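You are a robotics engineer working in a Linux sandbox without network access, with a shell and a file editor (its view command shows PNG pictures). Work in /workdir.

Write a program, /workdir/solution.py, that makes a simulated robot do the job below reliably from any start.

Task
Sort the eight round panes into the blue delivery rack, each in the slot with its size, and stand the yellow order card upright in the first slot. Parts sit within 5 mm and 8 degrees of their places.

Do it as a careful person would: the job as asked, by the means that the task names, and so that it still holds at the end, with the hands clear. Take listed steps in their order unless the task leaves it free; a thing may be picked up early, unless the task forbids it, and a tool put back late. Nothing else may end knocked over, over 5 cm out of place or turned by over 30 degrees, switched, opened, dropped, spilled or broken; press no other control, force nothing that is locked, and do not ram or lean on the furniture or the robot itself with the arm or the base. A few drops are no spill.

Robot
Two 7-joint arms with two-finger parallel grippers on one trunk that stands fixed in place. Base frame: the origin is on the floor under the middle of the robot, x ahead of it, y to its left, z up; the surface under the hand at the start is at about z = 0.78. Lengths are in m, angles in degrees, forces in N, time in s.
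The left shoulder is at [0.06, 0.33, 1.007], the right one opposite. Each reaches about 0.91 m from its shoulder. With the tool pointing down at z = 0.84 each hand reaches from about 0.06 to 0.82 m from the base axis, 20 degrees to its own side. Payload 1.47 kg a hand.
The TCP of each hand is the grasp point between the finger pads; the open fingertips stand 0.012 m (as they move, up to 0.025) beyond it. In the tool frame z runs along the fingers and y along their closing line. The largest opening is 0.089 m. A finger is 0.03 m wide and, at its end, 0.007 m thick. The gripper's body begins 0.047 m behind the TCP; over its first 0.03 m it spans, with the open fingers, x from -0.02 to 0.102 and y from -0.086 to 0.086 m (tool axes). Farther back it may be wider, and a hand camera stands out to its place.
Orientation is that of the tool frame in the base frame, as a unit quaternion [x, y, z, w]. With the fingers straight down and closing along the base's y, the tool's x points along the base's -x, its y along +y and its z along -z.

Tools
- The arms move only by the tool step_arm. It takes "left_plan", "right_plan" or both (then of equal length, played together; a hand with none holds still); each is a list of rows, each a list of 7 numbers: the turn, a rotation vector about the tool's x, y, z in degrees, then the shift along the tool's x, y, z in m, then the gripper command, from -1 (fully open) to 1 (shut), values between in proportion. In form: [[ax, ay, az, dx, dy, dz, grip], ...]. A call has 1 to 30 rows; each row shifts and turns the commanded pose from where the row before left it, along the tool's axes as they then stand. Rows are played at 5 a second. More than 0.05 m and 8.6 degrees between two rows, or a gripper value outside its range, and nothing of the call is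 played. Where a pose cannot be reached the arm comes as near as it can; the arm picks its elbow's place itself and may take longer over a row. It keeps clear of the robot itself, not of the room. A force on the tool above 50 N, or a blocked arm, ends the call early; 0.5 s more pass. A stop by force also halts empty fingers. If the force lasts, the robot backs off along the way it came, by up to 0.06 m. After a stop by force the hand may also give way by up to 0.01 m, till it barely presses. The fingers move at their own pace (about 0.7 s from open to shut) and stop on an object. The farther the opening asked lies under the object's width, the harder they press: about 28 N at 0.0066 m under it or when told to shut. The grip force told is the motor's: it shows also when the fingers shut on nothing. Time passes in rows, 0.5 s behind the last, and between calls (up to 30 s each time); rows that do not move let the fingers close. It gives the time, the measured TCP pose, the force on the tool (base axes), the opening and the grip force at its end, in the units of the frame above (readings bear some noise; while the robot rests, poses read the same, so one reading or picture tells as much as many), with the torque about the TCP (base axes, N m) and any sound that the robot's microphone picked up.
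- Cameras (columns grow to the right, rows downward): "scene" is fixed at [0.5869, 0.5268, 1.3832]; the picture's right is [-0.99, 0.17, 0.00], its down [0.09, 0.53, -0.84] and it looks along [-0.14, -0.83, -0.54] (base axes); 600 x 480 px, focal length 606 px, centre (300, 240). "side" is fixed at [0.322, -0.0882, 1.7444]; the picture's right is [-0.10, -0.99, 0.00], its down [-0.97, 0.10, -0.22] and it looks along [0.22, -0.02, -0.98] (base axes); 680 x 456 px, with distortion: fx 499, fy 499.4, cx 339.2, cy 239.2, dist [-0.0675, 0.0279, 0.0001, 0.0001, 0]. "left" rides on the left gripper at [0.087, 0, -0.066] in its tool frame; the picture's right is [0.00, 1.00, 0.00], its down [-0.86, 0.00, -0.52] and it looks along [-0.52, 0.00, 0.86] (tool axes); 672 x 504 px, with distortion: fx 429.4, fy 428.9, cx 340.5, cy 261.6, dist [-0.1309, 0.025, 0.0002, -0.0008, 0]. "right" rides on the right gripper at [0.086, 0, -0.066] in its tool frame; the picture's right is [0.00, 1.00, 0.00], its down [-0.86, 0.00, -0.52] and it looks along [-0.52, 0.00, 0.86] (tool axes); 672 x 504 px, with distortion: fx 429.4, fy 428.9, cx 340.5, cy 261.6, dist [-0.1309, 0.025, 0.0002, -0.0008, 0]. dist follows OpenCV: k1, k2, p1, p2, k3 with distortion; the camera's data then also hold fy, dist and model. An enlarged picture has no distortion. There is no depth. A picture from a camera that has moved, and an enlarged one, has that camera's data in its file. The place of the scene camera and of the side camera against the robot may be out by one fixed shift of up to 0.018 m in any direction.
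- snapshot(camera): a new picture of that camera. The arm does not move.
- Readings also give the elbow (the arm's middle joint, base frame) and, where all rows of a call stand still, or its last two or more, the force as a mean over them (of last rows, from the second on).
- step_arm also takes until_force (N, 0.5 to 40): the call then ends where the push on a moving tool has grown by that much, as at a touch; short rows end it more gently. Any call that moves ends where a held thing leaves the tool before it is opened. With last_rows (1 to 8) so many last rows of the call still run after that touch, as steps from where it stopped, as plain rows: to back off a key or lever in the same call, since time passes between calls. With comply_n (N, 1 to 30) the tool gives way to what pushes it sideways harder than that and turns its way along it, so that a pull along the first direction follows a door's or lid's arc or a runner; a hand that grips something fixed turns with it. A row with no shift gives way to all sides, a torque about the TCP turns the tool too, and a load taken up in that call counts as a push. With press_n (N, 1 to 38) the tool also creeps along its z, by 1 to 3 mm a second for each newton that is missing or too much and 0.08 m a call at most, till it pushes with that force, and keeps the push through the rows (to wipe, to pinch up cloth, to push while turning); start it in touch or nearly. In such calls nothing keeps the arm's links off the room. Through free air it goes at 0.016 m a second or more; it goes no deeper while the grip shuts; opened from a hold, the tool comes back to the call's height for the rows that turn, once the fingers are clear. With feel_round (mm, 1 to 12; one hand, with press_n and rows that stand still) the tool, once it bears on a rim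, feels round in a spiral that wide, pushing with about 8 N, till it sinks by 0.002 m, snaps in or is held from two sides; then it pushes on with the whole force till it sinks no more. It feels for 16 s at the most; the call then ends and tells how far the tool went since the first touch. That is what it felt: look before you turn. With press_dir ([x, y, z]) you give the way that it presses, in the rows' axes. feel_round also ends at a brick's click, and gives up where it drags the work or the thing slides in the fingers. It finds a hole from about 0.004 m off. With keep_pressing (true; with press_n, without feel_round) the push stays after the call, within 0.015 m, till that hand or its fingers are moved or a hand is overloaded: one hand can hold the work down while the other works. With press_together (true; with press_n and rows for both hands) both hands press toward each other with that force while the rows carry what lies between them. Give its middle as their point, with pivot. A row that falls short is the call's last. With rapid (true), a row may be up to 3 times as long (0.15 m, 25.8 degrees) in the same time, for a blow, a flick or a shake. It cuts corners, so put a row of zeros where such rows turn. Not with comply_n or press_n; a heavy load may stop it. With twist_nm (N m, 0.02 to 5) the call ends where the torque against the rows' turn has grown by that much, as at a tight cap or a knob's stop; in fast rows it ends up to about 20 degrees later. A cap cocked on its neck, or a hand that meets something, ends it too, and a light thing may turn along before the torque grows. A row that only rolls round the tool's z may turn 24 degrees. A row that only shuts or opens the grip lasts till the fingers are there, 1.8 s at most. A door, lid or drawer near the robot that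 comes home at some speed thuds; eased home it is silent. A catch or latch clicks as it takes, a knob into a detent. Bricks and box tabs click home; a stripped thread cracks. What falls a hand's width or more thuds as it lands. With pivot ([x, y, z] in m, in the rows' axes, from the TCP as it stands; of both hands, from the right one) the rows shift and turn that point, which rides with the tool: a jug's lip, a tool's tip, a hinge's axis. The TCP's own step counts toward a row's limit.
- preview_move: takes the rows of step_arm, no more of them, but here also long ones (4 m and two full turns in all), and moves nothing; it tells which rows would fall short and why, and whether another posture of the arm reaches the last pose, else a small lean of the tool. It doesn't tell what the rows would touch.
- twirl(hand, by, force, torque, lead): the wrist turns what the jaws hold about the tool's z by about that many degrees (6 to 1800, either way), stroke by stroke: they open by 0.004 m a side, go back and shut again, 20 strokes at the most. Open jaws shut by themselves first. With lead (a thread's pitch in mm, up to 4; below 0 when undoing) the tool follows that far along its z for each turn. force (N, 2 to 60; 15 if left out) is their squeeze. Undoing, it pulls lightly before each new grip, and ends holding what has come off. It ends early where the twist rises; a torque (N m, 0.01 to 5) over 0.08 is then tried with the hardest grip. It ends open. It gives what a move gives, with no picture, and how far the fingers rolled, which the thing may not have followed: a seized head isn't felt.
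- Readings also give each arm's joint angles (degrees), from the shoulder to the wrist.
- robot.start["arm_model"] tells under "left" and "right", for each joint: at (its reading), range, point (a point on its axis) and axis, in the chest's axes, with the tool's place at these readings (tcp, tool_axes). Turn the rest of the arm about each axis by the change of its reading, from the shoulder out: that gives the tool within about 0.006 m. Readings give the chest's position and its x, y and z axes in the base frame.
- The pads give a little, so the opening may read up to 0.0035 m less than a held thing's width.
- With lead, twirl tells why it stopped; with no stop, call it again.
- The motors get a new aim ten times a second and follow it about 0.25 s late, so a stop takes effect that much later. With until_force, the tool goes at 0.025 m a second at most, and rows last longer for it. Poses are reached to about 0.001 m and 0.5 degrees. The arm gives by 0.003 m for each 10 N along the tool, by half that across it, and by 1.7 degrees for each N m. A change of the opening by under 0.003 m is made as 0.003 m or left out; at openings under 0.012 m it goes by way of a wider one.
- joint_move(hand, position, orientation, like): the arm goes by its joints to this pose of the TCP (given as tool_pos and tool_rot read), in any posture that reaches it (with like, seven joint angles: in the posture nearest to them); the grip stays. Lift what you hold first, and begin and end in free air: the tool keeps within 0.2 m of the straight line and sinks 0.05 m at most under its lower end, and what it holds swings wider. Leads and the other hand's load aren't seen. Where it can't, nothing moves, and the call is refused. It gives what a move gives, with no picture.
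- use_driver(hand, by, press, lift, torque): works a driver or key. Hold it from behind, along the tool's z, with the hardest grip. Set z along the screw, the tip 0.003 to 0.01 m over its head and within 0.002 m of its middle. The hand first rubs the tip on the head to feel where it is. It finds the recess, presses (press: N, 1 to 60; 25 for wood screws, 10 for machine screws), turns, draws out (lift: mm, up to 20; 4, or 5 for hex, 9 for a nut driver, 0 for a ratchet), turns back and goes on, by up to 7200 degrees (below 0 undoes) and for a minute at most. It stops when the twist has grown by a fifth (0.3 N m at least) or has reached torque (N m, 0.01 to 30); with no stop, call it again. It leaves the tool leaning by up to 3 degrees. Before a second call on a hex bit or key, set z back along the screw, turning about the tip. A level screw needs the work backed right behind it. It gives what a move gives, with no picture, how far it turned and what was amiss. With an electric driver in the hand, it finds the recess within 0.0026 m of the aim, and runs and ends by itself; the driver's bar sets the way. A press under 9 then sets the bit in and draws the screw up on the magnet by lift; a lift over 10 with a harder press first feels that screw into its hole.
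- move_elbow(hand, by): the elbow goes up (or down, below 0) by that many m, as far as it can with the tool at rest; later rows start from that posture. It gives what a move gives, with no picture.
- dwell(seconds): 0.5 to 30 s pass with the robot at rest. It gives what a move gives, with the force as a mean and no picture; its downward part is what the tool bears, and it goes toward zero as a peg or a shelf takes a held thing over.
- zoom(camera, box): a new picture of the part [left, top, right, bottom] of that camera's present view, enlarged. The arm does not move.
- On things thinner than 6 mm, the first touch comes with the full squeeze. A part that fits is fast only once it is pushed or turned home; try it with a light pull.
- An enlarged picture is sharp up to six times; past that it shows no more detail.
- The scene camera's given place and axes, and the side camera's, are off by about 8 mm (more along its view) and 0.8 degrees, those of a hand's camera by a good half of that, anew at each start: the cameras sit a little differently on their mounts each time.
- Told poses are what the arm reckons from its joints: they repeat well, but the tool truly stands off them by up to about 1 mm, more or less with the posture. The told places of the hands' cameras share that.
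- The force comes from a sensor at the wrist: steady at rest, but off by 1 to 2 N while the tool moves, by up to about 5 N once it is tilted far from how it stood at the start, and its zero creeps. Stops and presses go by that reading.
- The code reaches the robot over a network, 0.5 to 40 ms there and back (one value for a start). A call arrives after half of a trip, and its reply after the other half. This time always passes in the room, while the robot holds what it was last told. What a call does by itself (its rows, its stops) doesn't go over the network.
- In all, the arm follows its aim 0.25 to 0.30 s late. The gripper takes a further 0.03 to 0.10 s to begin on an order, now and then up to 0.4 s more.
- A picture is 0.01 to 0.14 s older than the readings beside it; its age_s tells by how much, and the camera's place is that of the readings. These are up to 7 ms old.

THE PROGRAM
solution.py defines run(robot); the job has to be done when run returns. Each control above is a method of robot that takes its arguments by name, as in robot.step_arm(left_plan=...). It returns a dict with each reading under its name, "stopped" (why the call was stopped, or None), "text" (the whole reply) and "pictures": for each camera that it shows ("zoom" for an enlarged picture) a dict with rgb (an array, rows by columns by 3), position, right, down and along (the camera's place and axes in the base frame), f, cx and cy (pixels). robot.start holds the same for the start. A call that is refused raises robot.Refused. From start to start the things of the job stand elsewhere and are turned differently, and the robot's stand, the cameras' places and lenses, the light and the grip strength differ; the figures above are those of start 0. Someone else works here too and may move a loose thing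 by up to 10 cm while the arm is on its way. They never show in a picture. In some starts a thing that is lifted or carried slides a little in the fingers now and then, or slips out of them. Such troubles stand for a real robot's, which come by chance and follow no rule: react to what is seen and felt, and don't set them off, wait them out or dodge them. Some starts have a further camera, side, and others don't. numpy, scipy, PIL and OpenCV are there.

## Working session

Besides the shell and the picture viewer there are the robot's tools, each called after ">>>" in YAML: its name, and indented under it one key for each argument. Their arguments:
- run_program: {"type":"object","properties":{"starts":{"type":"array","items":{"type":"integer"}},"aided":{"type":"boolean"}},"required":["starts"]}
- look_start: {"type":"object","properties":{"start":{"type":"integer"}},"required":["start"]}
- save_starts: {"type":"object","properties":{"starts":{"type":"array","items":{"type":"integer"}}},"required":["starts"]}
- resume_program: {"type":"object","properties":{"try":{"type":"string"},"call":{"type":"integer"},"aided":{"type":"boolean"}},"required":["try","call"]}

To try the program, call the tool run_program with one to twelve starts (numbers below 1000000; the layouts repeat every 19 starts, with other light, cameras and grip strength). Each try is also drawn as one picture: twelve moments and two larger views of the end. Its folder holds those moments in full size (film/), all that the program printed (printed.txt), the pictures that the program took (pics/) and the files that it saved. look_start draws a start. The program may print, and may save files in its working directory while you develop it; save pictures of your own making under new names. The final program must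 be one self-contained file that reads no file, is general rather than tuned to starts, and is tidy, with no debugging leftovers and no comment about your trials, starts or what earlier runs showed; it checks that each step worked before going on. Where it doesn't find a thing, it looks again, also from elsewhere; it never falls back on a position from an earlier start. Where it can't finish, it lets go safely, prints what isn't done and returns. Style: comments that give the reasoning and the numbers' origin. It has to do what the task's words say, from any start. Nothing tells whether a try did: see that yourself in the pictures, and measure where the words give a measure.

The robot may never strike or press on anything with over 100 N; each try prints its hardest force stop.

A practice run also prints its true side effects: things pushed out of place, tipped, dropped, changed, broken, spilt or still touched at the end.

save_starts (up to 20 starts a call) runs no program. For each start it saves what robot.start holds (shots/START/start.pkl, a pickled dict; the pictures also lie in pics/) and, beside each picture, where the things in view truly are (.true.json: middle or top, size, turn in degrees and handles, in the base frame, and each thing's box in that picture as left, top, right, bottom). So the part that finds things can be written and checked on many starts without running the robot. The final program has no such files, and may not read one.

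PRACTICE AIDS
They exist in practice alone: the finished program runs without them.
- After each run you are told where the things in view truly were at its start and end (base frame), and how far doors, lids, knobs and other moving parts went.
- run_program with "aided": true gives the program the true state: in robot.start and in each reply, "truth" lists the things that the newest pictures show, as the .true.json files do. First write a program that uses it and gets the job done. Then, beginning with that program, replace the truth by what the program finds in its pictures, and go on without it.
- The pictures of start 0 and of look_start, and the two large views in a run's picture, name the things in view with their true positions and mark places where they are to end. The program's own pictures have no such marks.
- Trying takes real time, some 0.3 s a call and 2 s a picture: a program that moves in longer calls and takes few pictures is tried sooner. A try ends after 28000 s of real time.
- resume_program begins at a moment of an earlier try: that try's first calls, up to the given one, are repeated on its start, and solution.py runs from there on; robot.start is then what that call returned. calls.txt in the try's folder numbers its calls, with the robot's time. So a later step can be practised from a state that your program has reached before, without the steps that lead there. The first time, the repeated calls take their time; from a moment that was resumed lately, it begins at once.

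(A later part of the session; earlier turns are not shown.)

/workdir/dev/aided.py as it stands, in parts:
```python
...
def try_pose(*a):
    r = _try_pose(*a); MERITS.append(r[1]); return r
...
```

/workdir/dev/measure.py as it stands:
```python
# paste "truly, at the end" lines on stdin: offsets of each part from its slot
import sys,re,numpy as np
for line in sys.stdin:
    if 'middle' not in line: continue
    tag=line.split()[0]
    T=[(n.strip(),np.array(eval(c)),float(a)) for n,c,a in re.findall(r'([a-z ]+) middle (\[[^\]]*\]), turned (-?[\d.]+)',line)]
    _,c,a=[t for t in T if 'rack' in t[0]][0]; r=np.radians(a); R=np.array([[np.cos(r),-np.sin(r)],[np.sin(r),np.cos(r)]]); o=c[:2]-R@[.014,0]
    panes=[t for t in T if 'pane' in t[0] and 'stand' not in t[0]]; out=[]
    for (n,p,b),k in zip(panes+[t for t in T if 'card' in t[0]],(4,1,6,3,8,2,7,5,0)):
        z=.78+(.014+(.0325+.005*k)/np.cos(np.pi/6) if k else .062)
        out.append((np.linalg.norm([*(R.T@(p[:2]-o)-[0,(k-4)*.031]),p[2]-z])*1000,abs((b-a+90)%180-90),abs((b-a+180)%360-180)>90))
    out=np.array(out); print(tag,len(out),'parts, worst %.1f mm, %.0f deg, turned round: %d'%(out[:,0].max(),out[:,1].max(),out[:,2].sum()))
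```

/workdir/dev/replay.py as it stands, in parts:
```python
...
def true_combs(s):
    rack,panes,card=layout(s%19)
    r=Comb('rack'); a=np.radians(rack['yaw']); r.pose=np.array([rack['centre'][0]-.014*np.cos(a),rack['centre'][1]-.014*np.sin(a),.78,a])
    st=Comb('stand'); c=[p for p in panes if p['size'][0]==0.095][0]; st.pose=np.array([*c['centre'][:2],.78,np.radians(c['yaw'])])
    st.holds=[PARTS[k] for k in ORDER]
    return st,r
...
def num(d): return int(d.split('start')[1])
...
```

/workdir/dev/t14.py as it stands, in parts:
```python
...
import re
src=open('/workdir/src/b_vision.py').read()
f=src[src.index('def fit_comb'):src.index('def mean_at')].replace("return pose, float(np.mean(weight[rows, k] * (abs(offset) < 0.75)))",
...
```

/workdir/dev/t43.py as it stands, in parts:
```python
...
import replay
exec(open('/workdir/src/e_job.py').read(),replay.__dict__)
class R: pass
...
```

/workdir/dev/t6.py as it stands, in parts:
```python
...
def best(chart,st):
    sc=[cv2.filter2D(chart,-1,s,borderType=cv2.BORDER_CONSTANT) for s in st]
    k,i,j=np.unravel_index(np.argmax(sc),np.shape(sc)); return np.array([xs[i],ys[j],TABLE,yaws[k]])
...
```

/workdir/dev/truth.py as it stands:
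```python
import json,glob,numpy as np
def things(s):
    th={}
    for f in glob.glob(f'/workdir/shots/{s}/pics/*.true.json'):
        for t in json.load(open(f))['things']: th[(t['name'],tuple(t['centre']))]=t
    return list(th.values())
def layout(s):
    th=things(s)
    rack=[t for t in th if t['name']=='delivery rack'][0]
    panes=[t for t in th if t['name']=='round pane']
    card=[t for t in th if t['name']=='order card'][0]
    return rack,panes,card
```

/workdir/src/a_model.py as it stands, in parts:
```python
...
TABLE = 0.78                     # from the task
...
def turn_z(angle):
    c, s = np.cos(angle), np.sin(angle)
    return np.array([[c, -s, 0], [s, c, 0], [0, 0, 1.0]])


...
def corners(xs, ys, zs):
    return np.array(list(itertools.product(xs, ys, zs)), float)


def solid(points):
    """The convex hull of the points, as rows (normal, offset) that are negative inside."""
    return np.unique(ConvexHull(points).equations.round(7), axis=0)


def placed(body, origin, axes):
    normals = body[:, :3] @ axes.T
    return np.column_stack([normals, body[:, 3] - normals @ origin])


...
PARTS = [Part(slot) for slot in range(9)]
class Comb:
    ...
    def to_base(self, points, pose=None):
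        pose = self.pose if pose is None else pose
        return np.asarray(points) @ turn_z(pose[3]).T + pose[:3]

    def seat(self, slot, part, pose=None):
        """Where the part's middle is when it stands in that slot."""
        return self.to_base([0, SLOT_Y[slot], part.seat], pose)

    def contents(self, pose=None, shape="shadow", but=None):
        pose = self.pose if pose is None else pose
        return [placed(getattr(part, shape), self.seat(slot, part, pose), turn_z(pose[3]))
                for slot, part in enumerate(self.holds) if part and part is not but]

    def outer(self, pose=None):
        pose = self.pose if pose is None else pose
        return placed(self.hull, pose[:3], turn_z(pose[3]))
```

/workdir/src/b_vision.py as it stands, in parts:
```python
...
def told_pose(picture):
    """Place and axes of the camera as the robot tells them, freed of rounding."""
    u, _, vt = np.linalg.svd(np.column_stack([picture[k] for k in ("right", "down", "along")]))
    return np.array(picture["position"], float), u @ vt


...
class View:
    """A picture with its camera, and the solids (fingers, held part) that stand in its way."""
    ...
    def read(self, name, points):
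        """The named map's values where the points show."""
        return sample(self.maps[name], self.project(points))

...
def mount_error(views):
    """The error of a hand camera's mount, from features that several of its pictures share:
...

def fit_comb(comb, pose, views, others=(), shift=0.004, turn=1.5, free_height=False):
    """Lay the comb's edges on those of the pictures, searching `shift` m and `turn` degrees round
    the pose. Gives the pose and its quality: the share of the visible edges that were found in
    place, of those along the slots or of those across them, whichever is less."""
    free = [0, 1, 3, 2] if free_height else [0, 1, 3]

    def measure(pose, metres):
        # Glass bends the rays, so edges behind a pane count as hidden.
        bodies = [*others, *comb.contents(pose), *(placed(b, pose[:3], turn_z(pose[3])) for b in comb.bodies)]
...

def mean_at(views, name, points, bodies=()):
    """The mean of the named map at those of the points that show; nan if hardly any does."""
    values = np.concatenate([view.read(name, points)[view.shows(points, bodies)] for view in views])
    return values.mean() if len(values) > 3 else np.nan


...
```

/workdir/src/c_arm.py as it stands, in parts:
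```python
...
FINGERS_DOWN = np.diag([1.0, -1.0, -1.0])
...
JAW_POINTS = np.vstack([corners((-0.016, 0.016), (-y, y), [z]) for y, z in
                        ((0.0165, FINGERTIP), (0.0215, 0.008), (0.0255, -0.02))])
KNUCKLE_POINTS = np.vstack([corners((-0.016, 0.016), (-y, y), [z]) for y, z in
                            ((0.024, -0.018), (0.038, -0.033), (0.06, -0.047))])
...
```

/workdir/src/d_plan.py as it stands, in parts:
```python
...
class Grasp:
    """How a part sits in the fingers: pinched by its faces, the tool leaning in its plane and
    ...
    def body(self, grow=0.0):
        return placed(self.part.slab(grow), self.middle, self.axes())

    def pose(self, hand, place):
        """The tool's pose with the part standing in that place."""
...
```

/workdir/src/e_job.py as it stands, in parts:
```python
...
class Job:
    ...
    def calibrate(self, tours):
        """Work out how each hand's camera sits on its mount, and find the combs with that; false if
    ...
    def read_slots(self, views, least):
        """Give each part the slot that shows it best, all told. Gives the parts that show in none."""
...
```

```bash
cd /workdir; python dev/measure.py <<'E'
41 delivery rack middle [0.574, -0.169, 0.809], turned -10.0 degrees; round pane middle [0.56, -0.166, 0.854], turned -10.0 degrees; round pane middle [0.543, -0.258, 0.837], turned -10.0 degrees; round pane middle [0.571, -0.106, 0.866], turned -10.0 degrees; round pane middle [0.554, -0.198, 0.849], turned -10.0 degrees; round pane middle [0.582, -0.045, 0.878], turned -10.0 degrees; round pane middle [0.549, -0.228, 0.843], turned -10.0 degrees; round pane middle [0.576, -0.075, 0.872], turned -10.0 degrees; round pane middle [0.565, -0.137, 0.86], turned -10.0 degrees; order card middle [0.538,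 -0.288, 0.842], turned -10.0 degrees
42 delivery rack middle [0.474, -0.219, 0.809], turned 82.0 degrees; round pane middle [0.472, -0.233, 0.854], turned 82.0 degrees; round pane middle [0.565, -0.246, 0.837], turned 82.0 degrees; round pane middle [0.411, -0.224, 0.866], turned 82.0 degrees; round pane middle [0.502, -0.237, 0.849], turned 82.0 degrees; round pane middle [0.349, -0.214, 0.878], turned 82.0 degrees; round pane middle [0.534, -0.242, 0.843], turned 82.0 degrees; round pane middle [0.38, -0.219, 0.872], turned 82.0 degrees; round pane middle [0.441, -0.228, 0.86], turned 82.0 degrees; order card middle [0.595, -0.251, 0.842], turned 81.0 degrees
43 delivery rack middle [0.467, -0.241, 0.809], turned -7.0 degrees; round pane middle [0.453, -0.239, 0.854], turned -6.0 degrees; round pane middle [0.442, -0.332, 0.837], turned -7.0 degrees; round pane middle [0.46, -0.178, 0.866], turned -7.0 degrees; round pane middle [0.449, -0.27, 0.849], turned -7.0 degrees; round pane middle [0.468, -0.116, 0.878], turned -7.0 degrees; round pane middle [0.446, -0.3, 0.843], turned -7.0 degrees; round pane middle [0.464, -0.147, 0.872], turned -7.0 degrees; round pane middle [0.457, -0.208, 0.86], turned -6.0 degrees; order card middle [0.44, -0.362, 0.842], turned -7.0 degrees
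44 delivery rack middle [0.492, -0.182, 0.809], turned -126.0 degrees; round pane middle [0.5, -0.171, 0.854], turned -126.0 degrees; round pane middle [0.425, -0.116, 0.837], turned -126.0 degrees; round pane middle [0.55, -0.208, 0.866], turned -126.0 degrees; round pane middle [0.475, -0.152, 0.849], turned -126.0 degrees; round pane middle [0.6, -0.245, 0.878], turned -126.0 degrees; round pane middle [0.45, -0.134, 0.843], turned -126.0 degrees; round pane middle [0.575, -0.226, 0.872], turned -126.0 degrees; round pane middle [0.525, -0.19, 0.86], turned -126.0 degrees; order card middle [0.4, -0.097, 0.842], turned -126.0 degrees
45 delivery rack middle [0.565, -0.275, 0.809], turned 96.0 degrees; round pane middle [0.567, -0.289, 0.854], turned 96.0 degrees; round pane middle [0.66, -0.279, 0.837], turned 96.0 degrees; round pane middle [0.506, -0.295, 0.866], turned 96.0 degrees; round pane middle [0.598, -0.285, 0.849], turned 97.0 degrees; round pane middle [0.444, -0.302, 0.877], turned 96.0 degrees; round pane middle [0.628, -0.282, 0.843], turned 96.0 degrees; round pane middle [0.475, -0.299, 0.872], turned 96.0 degrees; round pane middle [0.536, -0.292, 0.86], turned 96.0 degrees; order card middle [0.69, -0.275, 0.842], turned 96.0 degrees
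46 delivery rack middle [0.555, -0.191, 0.809], turned 156.0 degrees; round pane middle [0.568, -0.197, 0.854], turned 156.0 degrees; round pane middle [0.606, -0.113, 0.837], turned 156.0 degrees; round pane middle [0.543, -0.253, 0.866], turned 156.0 degrees; round pane middle [0.581, -0.168, 0.849], turned 156.0 degrees; round pane middle [0.517, -0.31, 0.878], turned 155.0 degrees; round pane middle [0.594, -0.14, 0.843], turned 156.0 degrees; round pane middle [0.53, -0.281, 0.872], turned 156.0 degrees; round pane middle [0.555, -0.225, 0.86], turned 156.0 degrees; order card middle [0.62, -0.085, 0.842], turned 155.0 degrees
47 delivery rack middle [0.547, -0.123, 0.809], turned -97.0 degrees; round pane middle [0.548, -0.109, 0.854], turned -97.0 degrees; round pane middle [0.456, -0.098, 0.837], turned -97.0 degrees; round pane middle [0.61, -0.116, 0.866], turned -97.0 degrees; round pane middle [0.517, -0.105, 0.849], turned -97.0 degrees; round pane middle [0.671, -0.124, 0.878], turned -97.0 degrees; round pane middle [0.487, -0.101, 0.843], turned -97.0 degrees; round pane middle [0.641, -0.12, 0.872], turned -97.0 degrees; round pane middle [0.579, -0.113, 0.86], turned -97.0 degrees; order card middle [0.426, -0.094, 0.842], turned -97.0 degrees
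48 delivery rack middle [0.527, -0.181, 0.809], turned 74.0 degrees; round pane middle [0.524, -0.194, 0.854], turned 74.0 degrees; round pane middle [0.613, -0.22, 0.837], turned 74.0 degrees; round pane middle [0.464, -0.178, 0.866], turned 74.0 degrees; round pane middle [0.553, -0.203, 0.849], turned 74.0 degrees; round pane middle [0.404, -0.16, 0.878], turned 74.0 degrees; round pane middle [0.583, -0.211, 0.843], turned 74.0 degrees; round pane middle [0.434, -0.169, 0.872], turned 74.0 degrees; round pane middle [0.493, -0.186, 0.86], turned 74.0 degrees; order card middle [0.641, -0.228, 0.842], turned 74.0 degrees
49 delivery rack middle [0.489, -0.059, 0.809], turned -84.0 degrees; round pane middle [0.488, -0.045, 0.854], turned -84.0 degrees; round pane middle [0.396, -0.055, 0.837], turned -84.0 degrees; round pane middle [0.55, -0.038, 0.866], turned -84.0 degrees; round pane middle [0.457, -0.048, 0.849], turned -84.0 degrees; round pane middle [0.612, -0.031, 0.878], turned -84.0 degrees; round pane middle [0.426, -0.052, 0.843], turned -84.0 degrees; round pane middle [0.581, -0.035, 0.872], turned -84.0 degrees; round pane middle [0.519, -0.041, 0.86], turned -84.0 degrees; order card middle [0.365, -0.058, 0.842], turned -84.0 degrees
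52 delivery rack middle [0.63, -0.055, 0.809], turned 39.0 degrees; round pane middle [0.619, -0.064, 0.855], turned 39.0 degrees; round pane middle [0.678, -0.137, 0.837], turned 39.0 degrees; round pane middle [0.581, -0.016, 0.866], turned 39.0 degrees; round pane middle [0.639, -0.089, 0.849], turned 39.0 degrees; round pane middle [0.542, 0.032, 0.878], turned 39.0 degrees; round pane middle [0.658, -0.112, 0.843], turned 39.0 degrees; round pane middle [0.561, 0.009, 0.872], turned 39.0 degrees; round pane middle [0.6, -0.04, 0.86], turned 39.0 degrees; order card middle [0.697, -0.159, 0.842], turned 39.0 degrees
E
awk '{printf "%s:%s ", $1, substr($4,1,2)}' runs/015_start41/calls.txt | cut -c1-1100; echo; ls runs/015_start41/pics | sort -n | tr '\n' ' ' | cut -c1-900
```

```text
41 9 parts, worst 1.2 mm, 0 deg, turned round: 0
42 9 parts, worst 1.7 mm, 1 deg, turned round: 0
43 9 parts, worst 2.0 mm, 1 deg, turned round: 0
44 9 parts, worst 1.6 mm, 0 deg, turned round: 0
45 9 parts, worst 1.3 mm, 1 deg, turned round: 0
46 9 parts, worst 2.4 mm, 1 deg, turned round: 0
47 9 parts, worst 1.0 mm, 0 deg, turned round: 0
48 9 parts, worst 1.5 mm, 0 deg, turned round: 0
49 9 parts, worst 1.6 mm, 0 deg, turned round: 0
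52 9 parts, worst 1.2 mm, 0 deg, turned round: 0
1:st 2:st 3:st 4:jo 5:jo 6:sn 7:jo 8:sn 9:jo 10:sn 11:jo 12:sn 13:jo 14:sn 15:jo 16:sn 17:jo 18:jo 19:sn 20:jo 21:sn 22:jo 23:sn 24:jo 25:sn 26:jo 27:sn 28:jo 29:sn 30:jo 31:sn 32:st 33:sn 34:st 35:st 36:st 37:sn 38:st 39:sn 40:st 41:st 42:sn 43:st 44:sn 45:st 46:st 47:st 48:st 49:jo 50:sn 51:st 52:sn 53:st 54:st 55:st 56:sn 57:st 58:sn 59:st 60:st 61:sn 62:st 63:sn 64:st 65:st 66:st 67:st 68:jo 69:jo 70:sn 71:st 72:st 73:sn 74:st 75:st 76:st 77:sn 78:st 79:sn 80:st 81:st 82:sn 83:st 84:sn 85:st 86:sn 87:st 88:sn 89:st 90:sn 91:st 92:sn 93:st 94:sn 95:st 96:jo 97:jo 98:sn 99:jo 100:sn 101:jo 102:sn 103:jo 104:sn 105:jo 106:sn 107:jo 108:sn 109:jo 110:st 111:sn 112:st 113:sn 114:st 115:st 116:st 117:st 118:jo 119:jo 120:sn 121:st 122:sn 123:st 124:st 125:st 126:sn 127:st 128:sn 129:st 130:st 131:st 132:st 133:sn 134:st 135:sn 136:st 137:st 138:sn 139:st 140:sn 141:st 142:st 143:st 144:st 145:st 146:st 147:jo 148:jo 149:st 150:sn 151:st 152:sn 153:st 154:st 155:st 156:sn 157:st 158:sn 159:st 160:st 161:sn 162:st 163:sn 164:st 165:st 166:st 167:st 168:st 169:jo 170:st 171:sn 172:st 173:

000_left.json 000_left.png 000_right.json 000_right.png 000_scene.json 000_scene.png 000_side.json 000_side.png 007_right.json 007_right.png 009_right.json 009_right.png 011_right.json 011_right.png 014_right.json 014_right.png 016_right.json 016_right.png 018_right.json 018_right.png 022_left.json 022_left.png 024_left.json 024_left.png 027_left.json 027_left.png 029_left.json 029_left.png 031_left.json 031_left.png 034_left.json 034_left.png 037_left.json 037_left.png 040_left.json 040_left.png 044_left.json 044_left.png 047_left.json 047_left.png 050_left.json 050_left.png 054_left.json 054_left.png 062_left.json 062_left.png 065_left.json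 065_left.png 069_left.json 069_left.png 072_left.json 072_left.png 075_left.json 075_left.png 078_left.json 078_left.png 086_right.json 086_right.png 090_right.json 090_right.png 095_right.json 095_right.png 097_right.json 097_right.png 101_right.js
```

```bash
cd /workdir; python - <<'E'
import glob,os,cv2,numpy as np
d='runs/015_start41'
sn=[int(l.split()[0]) for l in open(d+'/calls.txt') if 'snapshot' in l]
f=[x for x in sorted(glob.glob(d+'/pics/*.png'),key=lambda f:int(os.path.basename(f).split('_')[0])) if '/000_' not in x]
print(len(sn),len(f)); m=dict(zip(sn,f))
ims=[cv2.imread(m[k]) for k in (82,84,111,113)]; print([m[k] for k in (82,84,111,113)])
cv2.imwrite('v/a.png',np.vstack([np.hstack(ims[:2]),np.hstack(ims[2:])]))
E
```

```text
93 93
['runs/015_start41/pics/101_right.png', 'runs/015_start41/pics/103_right.png', 'runs/015_start41/pics/134_right.png', 'runs/015_start41/pics/137_right.png']
```

View /workdir/v/a.png

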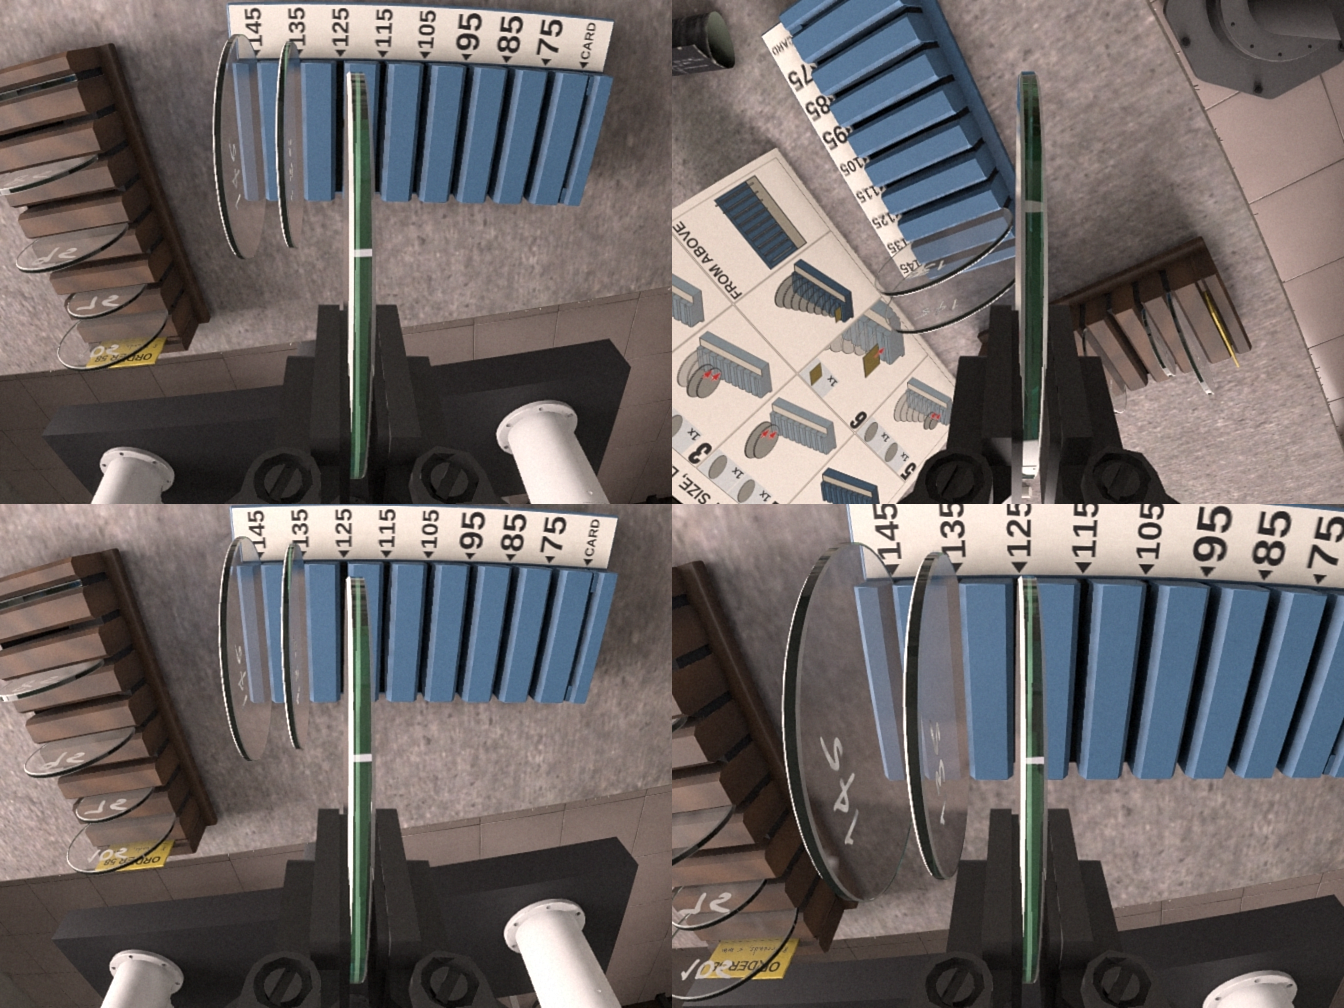

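```bash
cd /workdir; cat > dev/t44.py <<'E'
from replay import *
d='/workdir/runs/015_start41'
def mk(f,err=np.zeros(6),held=None,cast=None):
    meta=json.load(open(f[:-3]+'json')); eye,ax=told_pose(meta); M=np.array([[0,-.8552,-.5183],[1,0,0],[0,-.5183,.8552]])
    axes=ax@Rotation.from_matrix(M).as_matrix().T; pos=eye-axes@[0.086,0,-.066]
    blinds=[placed(solid(points*[1.2,1.1,1]+[0,0,0.002]),pos,axes) for points in (JAW_POINTS,KNUCKLE_POINTS)]
    if held: blinds.append(placed(held.body(0.003),pos,axes))
    v=View({**meta,'rgb':cv2.imread(f)[:,:,::-1].copy()},err,blinds,cast); v.pos=pos; v.meta=meta; v.rgb=cv2.imread(f); return v
F=sorted(glob.glob(d+'/pics/*_right.png'))
e=mount_error([mk(f) for f in F[1:7]]); st,rk=true_combs(41)
V=[mk(f,e) for f in F[1:7]]; high=np.mean([fit_comb(c,c.pose,V,free_height=True)[0][2] for c in (st,rk)])-TABLE; e[:3]+=high*np.array([0,-.52,.86])
V=[mk(f,e) for f in F[1:7]]; rk.pose=fit_comb(rk,rk.pose,V)[0]; cast=np.median([v.cast for v in V],axis=0)
rk.holds[7:]=PARTS[7:]; st.holds=[p if p.slot<6 else None for p in st.holds]
for n in ('101','134','137'):
    v=mk(f'{d}/pics/{n}_right.png',e,Grasp(PARTS[6],0,0),cast)
    p,m=try_pose(rk,rk.pose,[v],[st.outer(),*st.contents()])
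    print(n,'age',v.meta.get('age_s'),'tcp',v.pos*1000,'merit %.2f'%m,'shift',turn_z(p[3]).T@(p-rk.pose)[:3]*1000,np.degrees(p-rk.pose)[3].round(2))
    for dy in (-2,-1,1,2):
        for dx in (-2,0,2):
            q=np.append(rk.to_base([dx/1000,dy/1000,0]),rk.pose[3]); p,m=try_pose(rk,q,[v],[st.outer(),*st.contents()])
            print('     from',dx,dy,'merit %.2f'%m,turn_z(p[3]).T@(p-rk.pose)[:3]*1000,np.degrees(p-rk.pose)[3].round(2))
E
python dev/t44.py; sed -n '76,84p;108,114p' runs/015_start41/calls.txt
```

```text
101 age 0.024 tcp [ 574.24 -109.27 1100.26] merit 0.63 shift [ 0.15 -0.05  0.  ] -0.08
     from -2 -2 merit 0.62 [ 0.15 -0.05  0.  ] -0.07
     from 0 -2 merit 0.62 [ 0.15 -0.05  0.  ] -0.07
     from 2 -2 merit 0.61 [ 0.15 -0.05  0.  ] -0.07
     from -2 -1 merit 0.61 [ 0.16 -0.05  0.  ] -0.08
     from 0 -1 merit 0.58 [ 0.17 -0.05  0.  ] -0.07
     from 2 -1 merit 0.61 [ 0.15 -0.05  0.  ] -0.07
     from -2 1 merit 0.62 [ 0.15 -0.05  0.  ] -0.07
     from 0 1 merit 0.62 [ 0.15 -0.05  0.  ] -0.07
     from 2 1 merit 0.61 [ 0.15 -0.05  0.  ] -0.08
     from -2 2 merit 0.50 [-1.48 -0.06  0.  ] -0.07
     from 0 2 merit 0.62 [ 0.15 -0.05  0.  ] -0.07
     from 2 2 merit 0.61 [ 0.15 -0.05  0.  ] -0.07
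134 age 0.051 tcp [ 574.45 -106.47 1100.25] merit 0.66 shift [ 0.24 -0.18  0.  ] 0.03
     from -2 -2 merit 0.63 [ 0.26 -0.18  0.  ] 0.02
     from 0 -2 merit 0.66 [ 0.25 -0.18  0.  ] 0.02
     from 2 -2 merit 0.64 [ 0.25 -0.18  0.  ] 0.02
     from -2 -1 merit 0.41 [-1.54 -0.18  0.  ] 0.01
     from 0 -1 merit 0.64 [ 0.24 -0.18  0.  ] 0.03
     from 2 -1 merit 0.67 [ 0.24 -0.18  0.  ] 0.03
     from -2 1 merit 0.65 [ 0.26 -0.18  0.  ] 0.02
     from 0 1 merit 0.63 [ 0.25 -0.18  0.  ] 0.03
     from 2 1 merit 0.66 [ 0.25 -0.18  0.  ] 0.02
     from -2 2 merit 0.66 [ 0.25 -0.18  0.  ] 0.02
     from 0 2 merit 0.64 [ 0.25 -0.17  0.  ] 0.02
     from 2 2 merit 0.64 [ 0.23 -0.18  0.  ] 0.03
137 age 0.042 tcp [ 571.61 -105.64  982.55] merit 0.30 shift [-1.36 -0.3   0.  ] -0.05
     from -2 -2 merit 0.57 [ 0.3  -0.31  0.  ] 0.02
     from 0 -2 merit 0.57 [ 0.3  -0.31  0.  ] 0.02
     from 2 -2 merit 0.57 [ 0.3  -0.31  0.  ] 0.02
     from -2 -1 merit 0.57 [ 0.29 -0.31  0.  ] 0.02
     from 0 -1 merit 0.57 [ 0.3  -0.31  0.  ] 0.02
     from 2 -1 merit 0.57 [ 0.29 -0.31  0.  ] 0.02
     from -2 1 merit 0.20 [ 1.95 -0.3   0.  ] -0.06
     from 0 1 merit 0.57 [ 0.3  -0.31  0.  ] 0.02
     from 2 1 merit 0.31 [-1.38 -0.3   0.  ] -0.05
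     from -2 2 merit 0.57 [ 0.3  -0.31  0.  ] 0.02
     from 0 2 merit 0.18 [ 1.39 -0.3   0.  ] -0.06
     from 2 2 merit 0.57 [ 0.3  -0.31  0.  ] 0.02
76 137.6 s step_arm
77 137.6 s snapshot
78 140.6 s step_arm
79 140.6 s snapshot
80 142.8 s step_arm
81 146.0 s step_arm
82 146.0 s snapshot
83 150.2 s step_arm
84 150.2 s snapshot
108 182.3 s snapshot
109 191.0 s joint_move
110 196.8 s step_arm
111 196.8 s snapshot
112 202.2 s step_arm
113 202.2 s snapshot
114 203.2 s step_arm
```

```bash
cd /workdir; cat > dev/checks.py <<'E'
# the check pictures of untroubled unaided runs, with the state of the combs at each
from replay import *
import replay
def mk(f,err=np.zeros(6),part=None,cast=None):
    meta=json.load(open(f[:-3]+'json')); eye,ax=told_pose(meta); M=np.array([[0,-.8552,-.5183],[1,0,0],[0,-.5183,.8552]])
    axes=ax@Rotation.from_matrix(M).as_matrix().T; pos=eye-axes@[0.087 if 'left' in f else .086,0,-.066]
    blinds=[placed(solid(points*[1.2,1.1,1]+[0,0,0.002]),pos,axes) for points in (JAW_POINTS,KNUCKLE_POINTS)]
    if part:
        lean=-Rotation.from_matrix(axes@FINGERS_DOWN).as_euler('ZYX')[1]
        blinds.append(placed(Grasp(part,lean,0).body(0.003),pos,axes))
    v=View({**meta,'rgb':cv2.imread(f)[:,:,::-1].copy()},err,blinds,cast); v.pos=pos; v.file=f; return v
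def files(d): return [x for x in sorted(glob.glob(d+'/pics/*.png'),key=lambda f:int(os.path.basename(f).split('_')[0])) if '/000_' not in x]
def hand_of(f): return 'left' if 'left' in f else 'right'
def calib(d):
    c=d+'/cal.pkl'
    if not os.path.exists(c):
        F=files(d)[:12]; out={}; cs=true_combs(num(d)); allv=[]
        for h in ('left','right'):
            G=[f for f in F if h in f]; e=mount_error([mk(f) for f in G]); V=[mk(f,e) for f in G]
            high=np.mean([fit_comb(k,k.pose,V,free_height=True)[0][2] for k in cs])-TABLE; e[:3]+=high*np.array([0,-.52,.86])
            V=[mk(f,e) for f in G]; out[h]=e,np.median([v.cast for v in V],axis=0); allv+=V
        out['poses']=[fit_comb(k,k.pose,allv)[0] for k in cs]
        pickle.dump(out,open(c,'wb'))
    return pickle.load(open(c,'rb'))
def checks(d):
    F=files(d)
    if len(F)!=78: return
    C=calib(d); st,rk=true_combs(num(d)); st.pose,rk.pose=C['poses']
    for i,part in enumerate(PARTS[::-1]):
        G=F[12+6*i:18+6*i]; e,cast=C[hand_of(G[0])]
        for k in (0,1): yield part,k,st,rk,mk(G[k],e,None,cast)
        st.holds[st.holds.index(part)]=None
        for k in (0,1): yield part,k,rk,st,mk(G[4+k],e,part,cast)
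        rk.holds[part.slot]=part
UN=[d for d in sorted(glob.glob('/workdir/runs/01[4-9]_start*')) if len(files(d))==78]
E
cat > dev/t45.py <<'E'
from checks import *
import replay
src=open('/workdir/src/b_vision.py').read(); a=src.index('def fit_comb'); b=src.index('def mean_at'); base=src[a:b]
def variant(*subs):
    s=base
    for x,y in subs: assert x in s,x; s=s.replace(x,y)
    ns=dict(replay.__dict__); exec(s,ns); return ns['fit_comb']
exec(open('/workdir/dev/variants.py').read())
rng=np.random.default_rng(0); rows=[]
for d in UN[int(sys.argv[1])::2]:
    for part,k,comb,other,v in checks(d):
        if part.slot%2: continue
        res=[]; T=[]
        starts=[np.append(comb.to_base([*rng.uniform(-.003,.003,2),0]),comb.pose[3]+np.radians(rng.uniform(-.4,.4))) for _ in range(3)]
        for name,f in VAR.items():
            t=time.process_time(); res.append([(lambda p,q:[*(turn_z(p[3]).T@(p-comb.pose)[:3]*1000)[:2],q])(*f(comb,s,[v],[other.outer(),*other.contents()])) for s in starts]); T.append(time.process_time()-t)
        rows.append((d,part.slot,k,comb.name,np.array(res),T))
pickle.dump((list(VAR),rows),open(f'/workdir/v/t45_{sys.argv[1]}.pkl','wb'))
E
cat > dev/t46.py <<'E'
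import pickle,numpy as np
np.set_printoptions(precision=2,suppress=True,linewidth=200)
rows=[]
for k in (0,1):
    names,r=pickle.load(open(f'/workdir/v/t45_{k}.pkl','rb')); rows+=r
print(len(rows),'views')
for comb in ('stand','rack'):
  for k in (0,1):
    R=[r for r in rows if r[3]==comb and r[2]==k]; A=np.array([r[4] for r in R]); flat=A.reshape(len(A),-1,3); best=flat[np.arange(len(A)),flat[...,2].argmax(1)]
    off=abs(A[...,:2]-best[:,None,None,:2])
    print(comb,k,'best fit off the survey: rms',np.sqrt((best[:,:2]**2).mean(0)),'max',abs(best[:,:2]).max(0))
    for i,n in enumerate(names): print('   %-8s x off %.3f  y off %.3f  below bar %.3f  min %.2f  %.2fs'%(n,(off[:,i,:,0]>.7).mean(),(off[:,i,:,1]>.7).mean(),(A[:,i,:,2]<(.3,.18)[k]).mean(),A[:,i,:,2].min(),np.mean([r[5][i] for r in R])/3))
E
cat > dev/variants.py <<'E'
VAR={'now':variant(),
 'two':variant(('while shift > 0.0015:','while shift > 0.001:'),('shift, turn = shift / 3, turn / 3','shift, turn = shift / (3 if shift > 0.005 else 2), turn / 3')),
 'blur':variant(('* shift / 6)','* shift / 4)')),
 'fine':variant(('corners(*[np.linspace(-1, 1, 13)] * 3)','corners(np.linspace(-1, 1, 25), np.linspace(-1, 1, 25), np.linspace(-1, 1, 13))'),('np.split(grid, 169)','np.split(grid, 625)'),('* shift / 6)','* shift / 12)')),
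}
E
(python dev/t45.py 0 & python dev/t45.py 1; wait); python dev/t46.py
```

```text
260 views
stand 0 best fit off the survey: rms [0.75 0.53] max [1.93 1.54]
   now      x off 0.000  y off 0.000  below bar 0.000  min 0.36  0.03s
   two      x off 0.000  y off 0.000  below bar 0.000  min 0.35  0.04s
   blur     x off 0.000  y off 0.000  below bar 0.000  min 0.36  0.03s
   fine     x off 0.000  y off 0.000  below bar 0.000  min 0.37  0.04s
stand 1 best fit off the survey: rms [0.76 0.63] max [2.79 1.68]
   now      x off 0.005  y off 0.000  below bar 0.000  min 0.28  0.03s
   two      x off 0.000  y off 0.000  below bar 0.000  min 0.27  0.04s
   blur     x off 0.005  y off 0.000  below bar 0.000  min 0.27  0.03s
   fine     x off 0.000  y off 0.000  below bar 0.000  min 0.28  0.04s
rack 0 best fit off the survey: rms [0.75 0.83] max [2.41 1.92]
   now      x off 0.128  y off 0.000  below bar 0.000  min 0.36  0.03s
   two      x off 0.056  y off 0.000  below bar 0.000  min 0.33  0.04s
   blur     x off 0.128  y off 0.000  below bar 0.000  min 0.36  0.03s
   fine     x off 0.077  y off 0.000  below bar 0.000  min 0.37  0.04s
rack 1 best fit off the survey: rms [0.84 0.81] max [2.03 2.07]
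   now      x off 0.138  y off 0.000  below bar 0.000  min 0.29  0.03s
   two      x off 0.067  y off 0.000  below bar 0.000  min 0.26  0.04s
   blur     x off 0.113  y off 0.000  below bar 0.000  min 0.29  0.03s
   fine     x off 0.108  y off 0.005  below bar 0.000  min 0.29  0.04s
```

```bash
cd /workdir; cat > dev/t47.py <<'E'
from checks import *
import replay
exec(open('/workdir/src/e_job.py').read(),replay.__dict__)
d='/workdir/runs/015_start41'; F=files(d)
class R: pass
r=R(); r.start=pickle.load(open('/workdir/shots/3/start.pkl','rb')); j=replay.Job(r); H={h.name:h for h in j.hands}
tours={H[n]:[mk(f) for f in F[:12] if n in f] for n in ('right','left')}
for h,V in tours.items(): h.cast=np.median([v.cast for v in V],axis=0)
j.calibrate(tours); j.read_slots(sum(tours.values(),[]),.3); p0={c:c.pose.copy() for c in j.combs}
print([h.error*1000 for h in j.hands])
for i,part in enumerate(PARTS[:5:-1]):
    G=F[12+6*i:18+6*i]; h=H[hand_of(G[0])]
    for k,comb,other in ((0,j.stand,j.rack),(1,j.stand,j.rack),(4,j.rack,j.stand),(5,j.rack,j.stand)):
        if k==4: j.stand.holds[j.stand.holds.index(part)]=None
        v=mk(G[k],h.error,part if k>3 else None,h.cast); p,m=try_pose(comb,comb.pose,[v],[other.outer(),*other.contents()]); comb.pose=p
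        print(part.slot,h.name,comb.name,k,'%.2f'%m,turn_z(p[3]).T@(p-p0[comb])[:3]*1000,np.degrees(p-p0[comb])[3].round(2))
        if (i,k)==(2,4): break
    j.rack.holds[part.slot]=part
E
python dev/t47.py; python - <<'E'
import pickle,numpy as np
np.set_printoptions(precision=2,suppress=True,linewidth=200)
rows=[]
for k in (0,1): rows+=pickle.load(open(f'/workdir/v/t45_{k}.pkl','rb'))[1]
for r in rows:
    A=r[4].reshape(-1,3); b=A[A[:,2].argmax()]; bad=A[abs(A[:,0]-b[0])>.7]
    if len(bad) and r[3]=='rack': print(r[0][-7:],r[1:3],'best',b,'other',bad[bad[:,2].argmax()],len(bad))
E
```

```text
[array([ 0.73,  4.39, -4.88,  7.71, -5.47, -4.65]), array([-4.16,  4.91, 11.56, 10.85,  3.54, -3.87])]
8 left stand 0 0.72 [3.76 0.3  0.  ] 0.19
8 left stand 1 0.46 [ 3.87 -2.28  0.  ] 0.02
8 left rack 4 0.42 [ 1.24 -4.28  0.  ] 0.03
8 left rack 5 0.47 [ 2.85 -4.82  0.  ] 0.15
7 left stand 0 0.50 [ 3.62 -0.11  0.  ] 0.11
7 left stand 1 0.61 [ 3.64 -0.83  0.  ] 0.15
7 left rack 4 0.41 [ 1.86 -2.3   0.  ] 0.11
7 left rack 5 0.45 [ 1.97 -4.58  0.  ] 0.18
6 right stand 0 0.68 [ 1.03 -0.23  0.  ] -0.08
6 right stand 1 0.48 [ 1.2  -0.44  0.  ] -0.02
6 right rack 4 0.17 [ 4.48 -0.03  0.  ] -0.07
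start31 (4, 0) best [-1.43 -1.12  0.64] other [ 3.29 -1.12  0.39] 8
start31 (2, 0) best [-0.72 -1.05  0.78] other [-2.52 -1.05  0.77] 4
start34 (6, 0) best [0.32 0.44 0.53] other [-1.41  0.45  0.48] 3
start34 (2, 0) best [1.33 0.03 0.56] other [-0.23  0.08  0.54] 6
start34 (2, 1) best [ 0.63 -0.61  0.53] other [-0.59 -0.65  0.49] 3
start38 (0, 1) best [ 0.48 -0.87  0.5 ] other [-0.79 -1.07  0.31] 1
start40 (8, 0) best [ 0.98 -1.92  0.63] other [-0.65 -1.94  0.55] 1
start40 (6, 0) best [-0.82 -1.56  0.67] other [ 0.66 -1.52  0.57] 6
start43 (8, 1) best [0.47 0.04 0.57] other [-1.18  0.02  0.37] 1
start43 (6, 0) best [ 0.62 -0.02  0.63] other [-1.14 -0.03  0.49] 5
start43 (4, 0) best [0.7  0.03 0.66] other [-1.04  0.02  0.52] 3
start43 (4, 1) best [ 0.6  -0.2   0.58] other [-1.05 -0.22  0.46] 2
start43 (2, 1) best [0.45 0.58 0.51] other [-1.04  0.57  0.51] 3
start47 (2, 0) best [-0.46 -0.3   0.64] other [-2.35 -0.29  0.5 ] 2
start49 (6, 0) best [ 1.04 -0.1   0.58] other [-0.29 -0.1   0.42] 3
start49 (6, 1) best [-1.26  0.16  0.59] other [0.1  0.17 0.49] 10
start49 (4, 0) best [-0.34 -0.09  0.56] other [ 3.68 -0.07  0.37] 3
start49 (4, 1) best [-1.37  0.24  0.57] other [0.07 0.3  0.5 ] 4
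start49 (2, 1) best [0.11 0.16 0.48] other [-1.23  0.17  0.44] 1
start49 (0, 0) best [0.41 0.1  0.52] other [-0.49  0.04  0.41] 2
start49 (0, 1) best [-0.06  0.53  0.6 ] other [-1.51  0.51  0.39] 3
start32 (6, 0) best [ 0.63 -0.22  0.73] other [-1.12 -0.24  0.69] 4
start32 (6, 1) best [-0.97 -0.32  0.66] other [ 0.77 -0.29  0.64] 11
start32 (4, 0) best [ 0.34 -0.08  0.73] other [ 1.85 -0.07  0.62] 1
start32 (4, 1) best [ 0.58 -0.11  0.61] other [-0.45 -0.11  0.39] 1
start32 (0, 0) best [0.74 0.2  0.59] other [-0.84  0.22  0.57] 8
start36 (4, 1) best [-0.18  0.38  0.67] other [4.3  0.36 0.31] 2
start36 (0, 0) best [0.93 0.63 0.5 ] other [0.08 0.6  0.47] 6
start39 (4, 0) best [ 2.41 -0.65  0.57] other [ 0.69 -0.64  0.49] 3
start39 (4, 1) best [ 1.84 -1.77  0.64] other [ 0.88 -1.75  0.5 ] 2
start39 (0, 1) best [ 1.46 -1.26  0.46] other [ 0.33 -1.43  0.44] 1
start42 (6, 1) best [-0.59 -0.16  0.68] other [ 0.23 -0.15  0.63] 5
start42 (2, 0) best [ 0.31 -0.16  0.7 ] other [-1.61 -0.16  0.59] 4
start42 (2, 1) best [-0.6  -0.01  0.64] other [-1.31 -0.05  0.47] 1
start46 (6, 1) best [-0.25  0.36  0.41] other [0.79 0.53 0.4 ] 3
start46 (4, 1) best [1.73 0.88 0.41] other [-0.57  0.79  0.39] 11
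start46 (0, 0) best [0.3  1.59 0.65] other [1.36 1.57 0.5 ] 2
start48 (8, 1) best [-0.28 -1.09  0.61] other [-1.35 -1.12  0.61] 2
start48 (6, 1) best [-1.94 -0.02  0.66] other [-0.84 -0.02  0.66] 11
start48 (4, 0) best [0.09 0.35 0.65] other [-1.91  0.35  0.53] 2
start48 (4, 1) best [0.13 0.19 0.74] other [-1.06  0.17  0.71] 5
```

```bash
cd /workdir; cat > dev/t48.py <<'E'
from checks import *
for d in sorted(glob.glob('/workdir/runs/01[45]_start*'))[int(sys.argv[1])::2]:
    C=calib(d); F=files(d); cs=true_combs(num(d)); s=d[-7:]
    for h in ('left','right'):
        e,cast=C[h]; V=[mk(f,e) for f in F[:12] if h in f]; s+=' | '+h[0]
        for c in cs:
            P=[fit_comb(c,c.pose,[v]) for v in V]; P=np.array([p for p,q in P if q>.3]); p,q=fit_comb(c,c.pose,V)
            s+=' (%5.1f %5.1f q%.2f sd %.1f)'%(*(p-c.pose)[:2]*1000,q,np.linalg.norm(P[:,:2].std(0))*1000 if len(P) else -1)
    print(s,flush=True)
E
(python dev/t48.py 0 > v/a.txt & python dev/t48.py 1 > v/b.txt; wait); sort v/a.txt v/b.txt
```

```text
start31 | l (  0.8   0.5 q0.59 sd 0.7) ( -1.6  -1.4 q0.57 sd 0.7) | r ( -2.1   1.9 q0.49 sd 1.4) ( -0.7   0.3 q0.44 sd 0.9)
start32 | l ( -0.2   0.5 q0.62 sd 0.4) (  0.6  -0.8 q0.67 sd 0.4) | r (  0.3   1.1 q0.48 sd 0.8) (  0.3  -0.5 q0.50 sd 1.0)
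start33 | l (  0.3  -1.2 q0.58 sd 0.4) (  0.1  -1.5 q0.57 sd 0.7) | r (  0.4   1.7 q0.48 sd 1.1) (  1.2   0.2 q0.61 sd 0.7)
start34 | l (  0.3   0.7 q0.54 sd 0.9) ( -0.3   0.0 q0.29 sd 3.2) | r (  0.6   1.3 q0.42 sd 0.9) (  0.7  -0.1 q0.49 sd 1.9)
start35 | l ( -0.8  -0.1 q0.68 sd 0.3) ( -1.5   0.4 q0.54 sd 0.5) | r (  0.2   0.4 q0.57 sd 0.3) ( -0.7   0.4 q0.68 sd 0.3)
start36 | l ( -0.1   0.4 q0.53 sd 0.4) (  0.1  -0.1 q0.33 sd 0.7) | r (  0.1  -0.2 q0.47 sd 0.6) (  0.2  -0.0 q0.60 sd 0.6)
start37 | l (  0.4  -0.5 q0.55 sd 0.8) (  0.4  -1.7 q0.42 sd 1.2) | r (  0.2  -0.0 q0.51 sd 0.5) (  0.2  -0.9 q0.58 sd 0.5)
start38 | l ( -0.3  -0.1 q0.59 sd 1.0) ( -2.8  -1.5 q0.47 sd 1.5) | r (  1.0   1.4 q0.54 sd 0.6) ( -0.4  -0.6 q0.50 sd 0.7)
start39 | l (  0.0  -1.0 q0.63 sd 0.6) ( -1.5  -1.9 q0.49 sd 0.9) | r ( -0.9   0.5 q0.37 sd 1.4) ( -0.9  -1.7 q0.42 sd 1.4)
start40 | l (  0.6   0.8 q0.65 sd 1.1) ( -1.1  -0.1 q0.50 sd 1.4) | r ( -1.2   1.1 q0.43 sd 0.6) ( -0.3   0.6 q0.60 sd 0.8)
start41 | l ( -0.0  -1.5 q0.37 sd 1.5) (  1.7  -2.4 q0.39 sd 1.3) | r (  0.7   2.6 q0.55 sd 0.3) (  0.2   0.8 q0.65 sd 0.4)
start42 | l ( -0.8  -0.8 q0.52 sd 0.7) ( -0.9  -2.2 q0.38 sd 1.6) | r ( -0.8   1.2 q0.57 sd 0.4) (  0.1   0.8 q0.57 sd 0.5)
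start43 | l ( -0.2   0.4 q0.49 sd 0.9) ( -1.8  -0.1 q0.46 sd 1.0) | r ( -0.1   1.4 q0.60 sd 0.5) ( -0.1   0.4 q0.56 sd 0.5)
start44 | l (  0.0   0.0 q0.53 sd 0.5) (  0.1  -0.8 q0.55 sd 0.7) | r (  0.6   0.6 q0.46 sd 0.7) (  1.0  -0.5 q0.53 sd 0.6)
start45 | l (  0.5  -0.9 q0.57 sd 0.3) (  0.7  -1.7 q0.38 sd 0.8) | r ( -0.0   1.3 q0.62 sd 0.4) (  0.2   1.1 q0.52 sd 0.6)
start46 | l (  0.9   0.8 q0.57 sd 0.6) (  2.3   0.6 q0.47 sd 1.7) | r ( -0.3   0.5 q0.45 sd 0.5) (  0.4  -0.7 q0.45 sd 0.5)
start47 | l ( -0.4   0.0 q0.63 sd 0.7) ( -0.3  -0.5 q0.65 sd 0.3) | r ( -0.7   1.4 q0.57 sd 0.4) ( -0.2   1.0 q0.67 sd 0.7)
start48 | l (  1.2   0.3 q0.58 sd 0.6) (  0.8  -0.7 q0.39 sd 0.7) | r ( -0.2   0.7 q0.47 sd 0.7) (  0.1   0.7 q0.57 sd 0.6)
start49 | l ( -0.1  -1.0 q0.63 sd 0.7) (  0.1  -0.5 q0.47 sd 0.4) | r ( -0.4  -0.9 q0.56 sd 0.6) (  0.1  -0.7 q0.48 sd 0.7)
start52 | l ( -2.2   2.0 q0.71 sd 0.3) ( -0.6   1.9 q0.63 sd 0.6) | r (  0.1   2.0 q0.31 sd 3.1) (  0.3   0.6 q0.46 sd 0.6)
```

```bash
cd /workdir; cat > dev/t49.py <<'E'
# aim of the fingers at each grip (from the picture taken in the grip) against the true place of the pane
from checks import *
M=np.array([[0,-.8552,-.5183],[1,0,0],[0,-.5183,.8552]])
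for d in sorted(glob.glob('/workdir/runs/01[4-9]_start*')):
    st,rk=true_combs(num(d)); s=''; seen=set()
    for f in files(d):
        eye,ax=told_pose(json.load(open(f[:-3]+'json'))); axes=ax@Rotation.from_matrix(M).as_matrix().T; pos=eye-axes@[0.087 if 'left' in f else .086,0,-.066]
        lean=-Rotation.from_matrix(axes@FINGERS_DOWN).as_euler('ZYX')[1]
        for slot,p in enumerate(st.holds):
            m=turn_z(st.pose[3]).T@(pos+axes@Grasp(p,lean,0).middle-st.seat(slot,p))*1000
            if np.linalg.norm(m)<9 and p not in seen: seen.add(p); s+=' %s(%4.1f %4.1f)'%(hand_of(f)[0],m[0],m[1])
    print(d[-7:],s)
E
python dev/t49.py
```

```text
start31  r(-0.0 -1.8) l( 2.4 -0.5) r(-1.9 -0.6) l( 1.2  0.5) l(-0.0 -1.3) l(-1.5 -1.2) l(-0.8 -1.1) l(-0.9 -0.4) l(-1.6 -1.6)
start32  l(-0.2 -0.5) l(-1.4 -0.3) l(-2.0 -0.6) l(-1.4  0.5) l(-0.9  0.1) l(-0.4  0.5) l(-1.1 -0.0) l(-0.3  0.2) l( 0.4  0.5)
start33  l( 0.8 -0.2) l( 0.7 -0.6) l(-0.4  0.3) l(-0.5 -0.3) l(-0.4 -0.6) l( 0.8 -0.2) l( 0.6 -0.0) r(-0.2  0.6) r( 0.7  0.8)
start34  l(-2.0  0.3) l(-1.4 -0.2) l(-2.1 -0.3) l(-1.5 -0.2) l(-2.4 -0.3) r( 0.1  1.1) r(-0.0  0.5) r(-2.0  0.7) r(-0.9  1.7)
start35  l(-1.7  0.3) l(-1.6 -0.4) r( 0.2  0.6) l(-2.1 -0.3) r( 0.8  0.3) r( 0.7  0.4) l(-1.0 -0.3) r( 0.5  1.1) r( 1.3  1.2)
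start36  r( 0.6  0.3) l(-0.3 -1.0) r( 0.1 -0.7) l(-1.0 -0.9) r(-1.1 -0.2) r(-1.2 -0.1) l(-0.8 -0.4) r(-0.7 -0.6) l(-1.0  0.3)
start37  r( 0.0  0.9) r(-0.5  0.3) r( 0.2  0.5) r( 0.1 -0.6) r( 0.4 -0.0) r( 0.4  0.8) r( 0.3  0.0) r(-0.1  0.6) r(-0.2  0.5)
start38  r(-2.2  0.4) r(-2.4 -0.7) r(-0.5 -0.4) r(-1.8 -1.2) r(-1.3  0.2) r(-0.0 -0.8) r(-1.2 -0.7) r( 0.1  0.0) r( 0.3 -0.7)
start39  l( 1.1 -0.3) l( 1.3 -0.0) l( 1.7 -0.0) l( 0.7  0.0) r( 3.3 -0.6) r( 3.0 -0.4) l( 1.3  0.9) r( 2.6  0.7) r( 3.2  0.2)
start40  l( 0.3 -0.9) l(-0.5 -1.3) l(-0.2 -0.4) l( 1.0 -1.4) r(-2.1 -0.7) l(-0.3 -0.8) l(-0.1  0.4) r(-0.5 -0.4) r(-1.8 -0.8)
start41  l( 1.5 -0.9) l( 1.0  0.0) r(-0.6 -0.1) l( 0.5 -0.8) r(-1.1  0.1) r(-0.8 -0.1) r(-1.2 -0.5) r(-1.0  0.1) r(-1.2 -0.2)
start42  r(-0.5 -1.6) r( 0.7 -1.1) r( 0.5 -1.2) r(-1.6 -0.9) r(-0.2 -0.5) r(-0.2 -1.6) r( 0.4 -1.3) r( 0.5 -0.8) r( 0.4 -1.8)
start43  r(-1.3 -0.5) r(-0.4 -1.1) r( 0.6 -0.6) r(-2.2 -0.4) r( 0.8 -0.4) r(-0.6 -1.1) r(-0.9 -1.3) r( 0.2 -1.1) r(-0.0 -0.0)
start44  r(-0.1  0.7) r(-0.0  0.3) r(-0.3  1.2) l(-0.0 -1.0) r(-0.5  1.3) l(-0.7 -0.3) l(-0.2  0.4) l(-1.2  0.1) l(-1.8  0.4)
start45  r(-1.1 -0.7) r(-1.9  0.8) r(-1.0  0.6) l( 0.5 -0.6) r(-0.0  0.0) r(-0.3  0.8) r(-0.4 -0.6) r(-0.7  0.6) r(-0.4 -0.1)
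start46  r( 2.0 -1.2) r( 1.7 -0.1) r( 0.1 -0.4) r( 1.3 -1.0) r(-0.1 -0.9) r( 0.5  0.1) r( 2.3 -1.4) r( 1.4 -0.0) r(-0.1  0.1)
start47  r(-1.4 -0.1) l(-0.2 -0.1) r(-1.4  0.2) l( 0.7 -0.2) r(-0.4 -1.5) l(-0.4 -0.2) l(-0.4 -0.1) l(-0.2  0.3) l( 0.3 -0.1)
start48  l(-0.6  0.9) l(-0.1  1.4) r( 0.8  0.2) l( 1.7  2.2) r(-0.1  0.0) r( 0.1  0.4) r(-1.0  0.8) r( 0.4  0.2) r(-1.1  0.6)
start49  l(-0.3  0.1) l( 0.0  0.3) l( 0.0  0.4) l(-0.9  0.5) l( 0.6  0.2) l(-0.1  0.4) l(-0.2  0.0) l( 0.2  0.5) l( 0.6  0.7)
start52  l(-2.4 -1.8) l(-1.3 -2.8) l(-2.3 -1.5) l(-2.4 -1.2) l(-2.5 -2.2) l(-1.5 -2.2) l(-2.0 -1.5) l(-1.9 -1.0) r(-0.4 -0.1)
```

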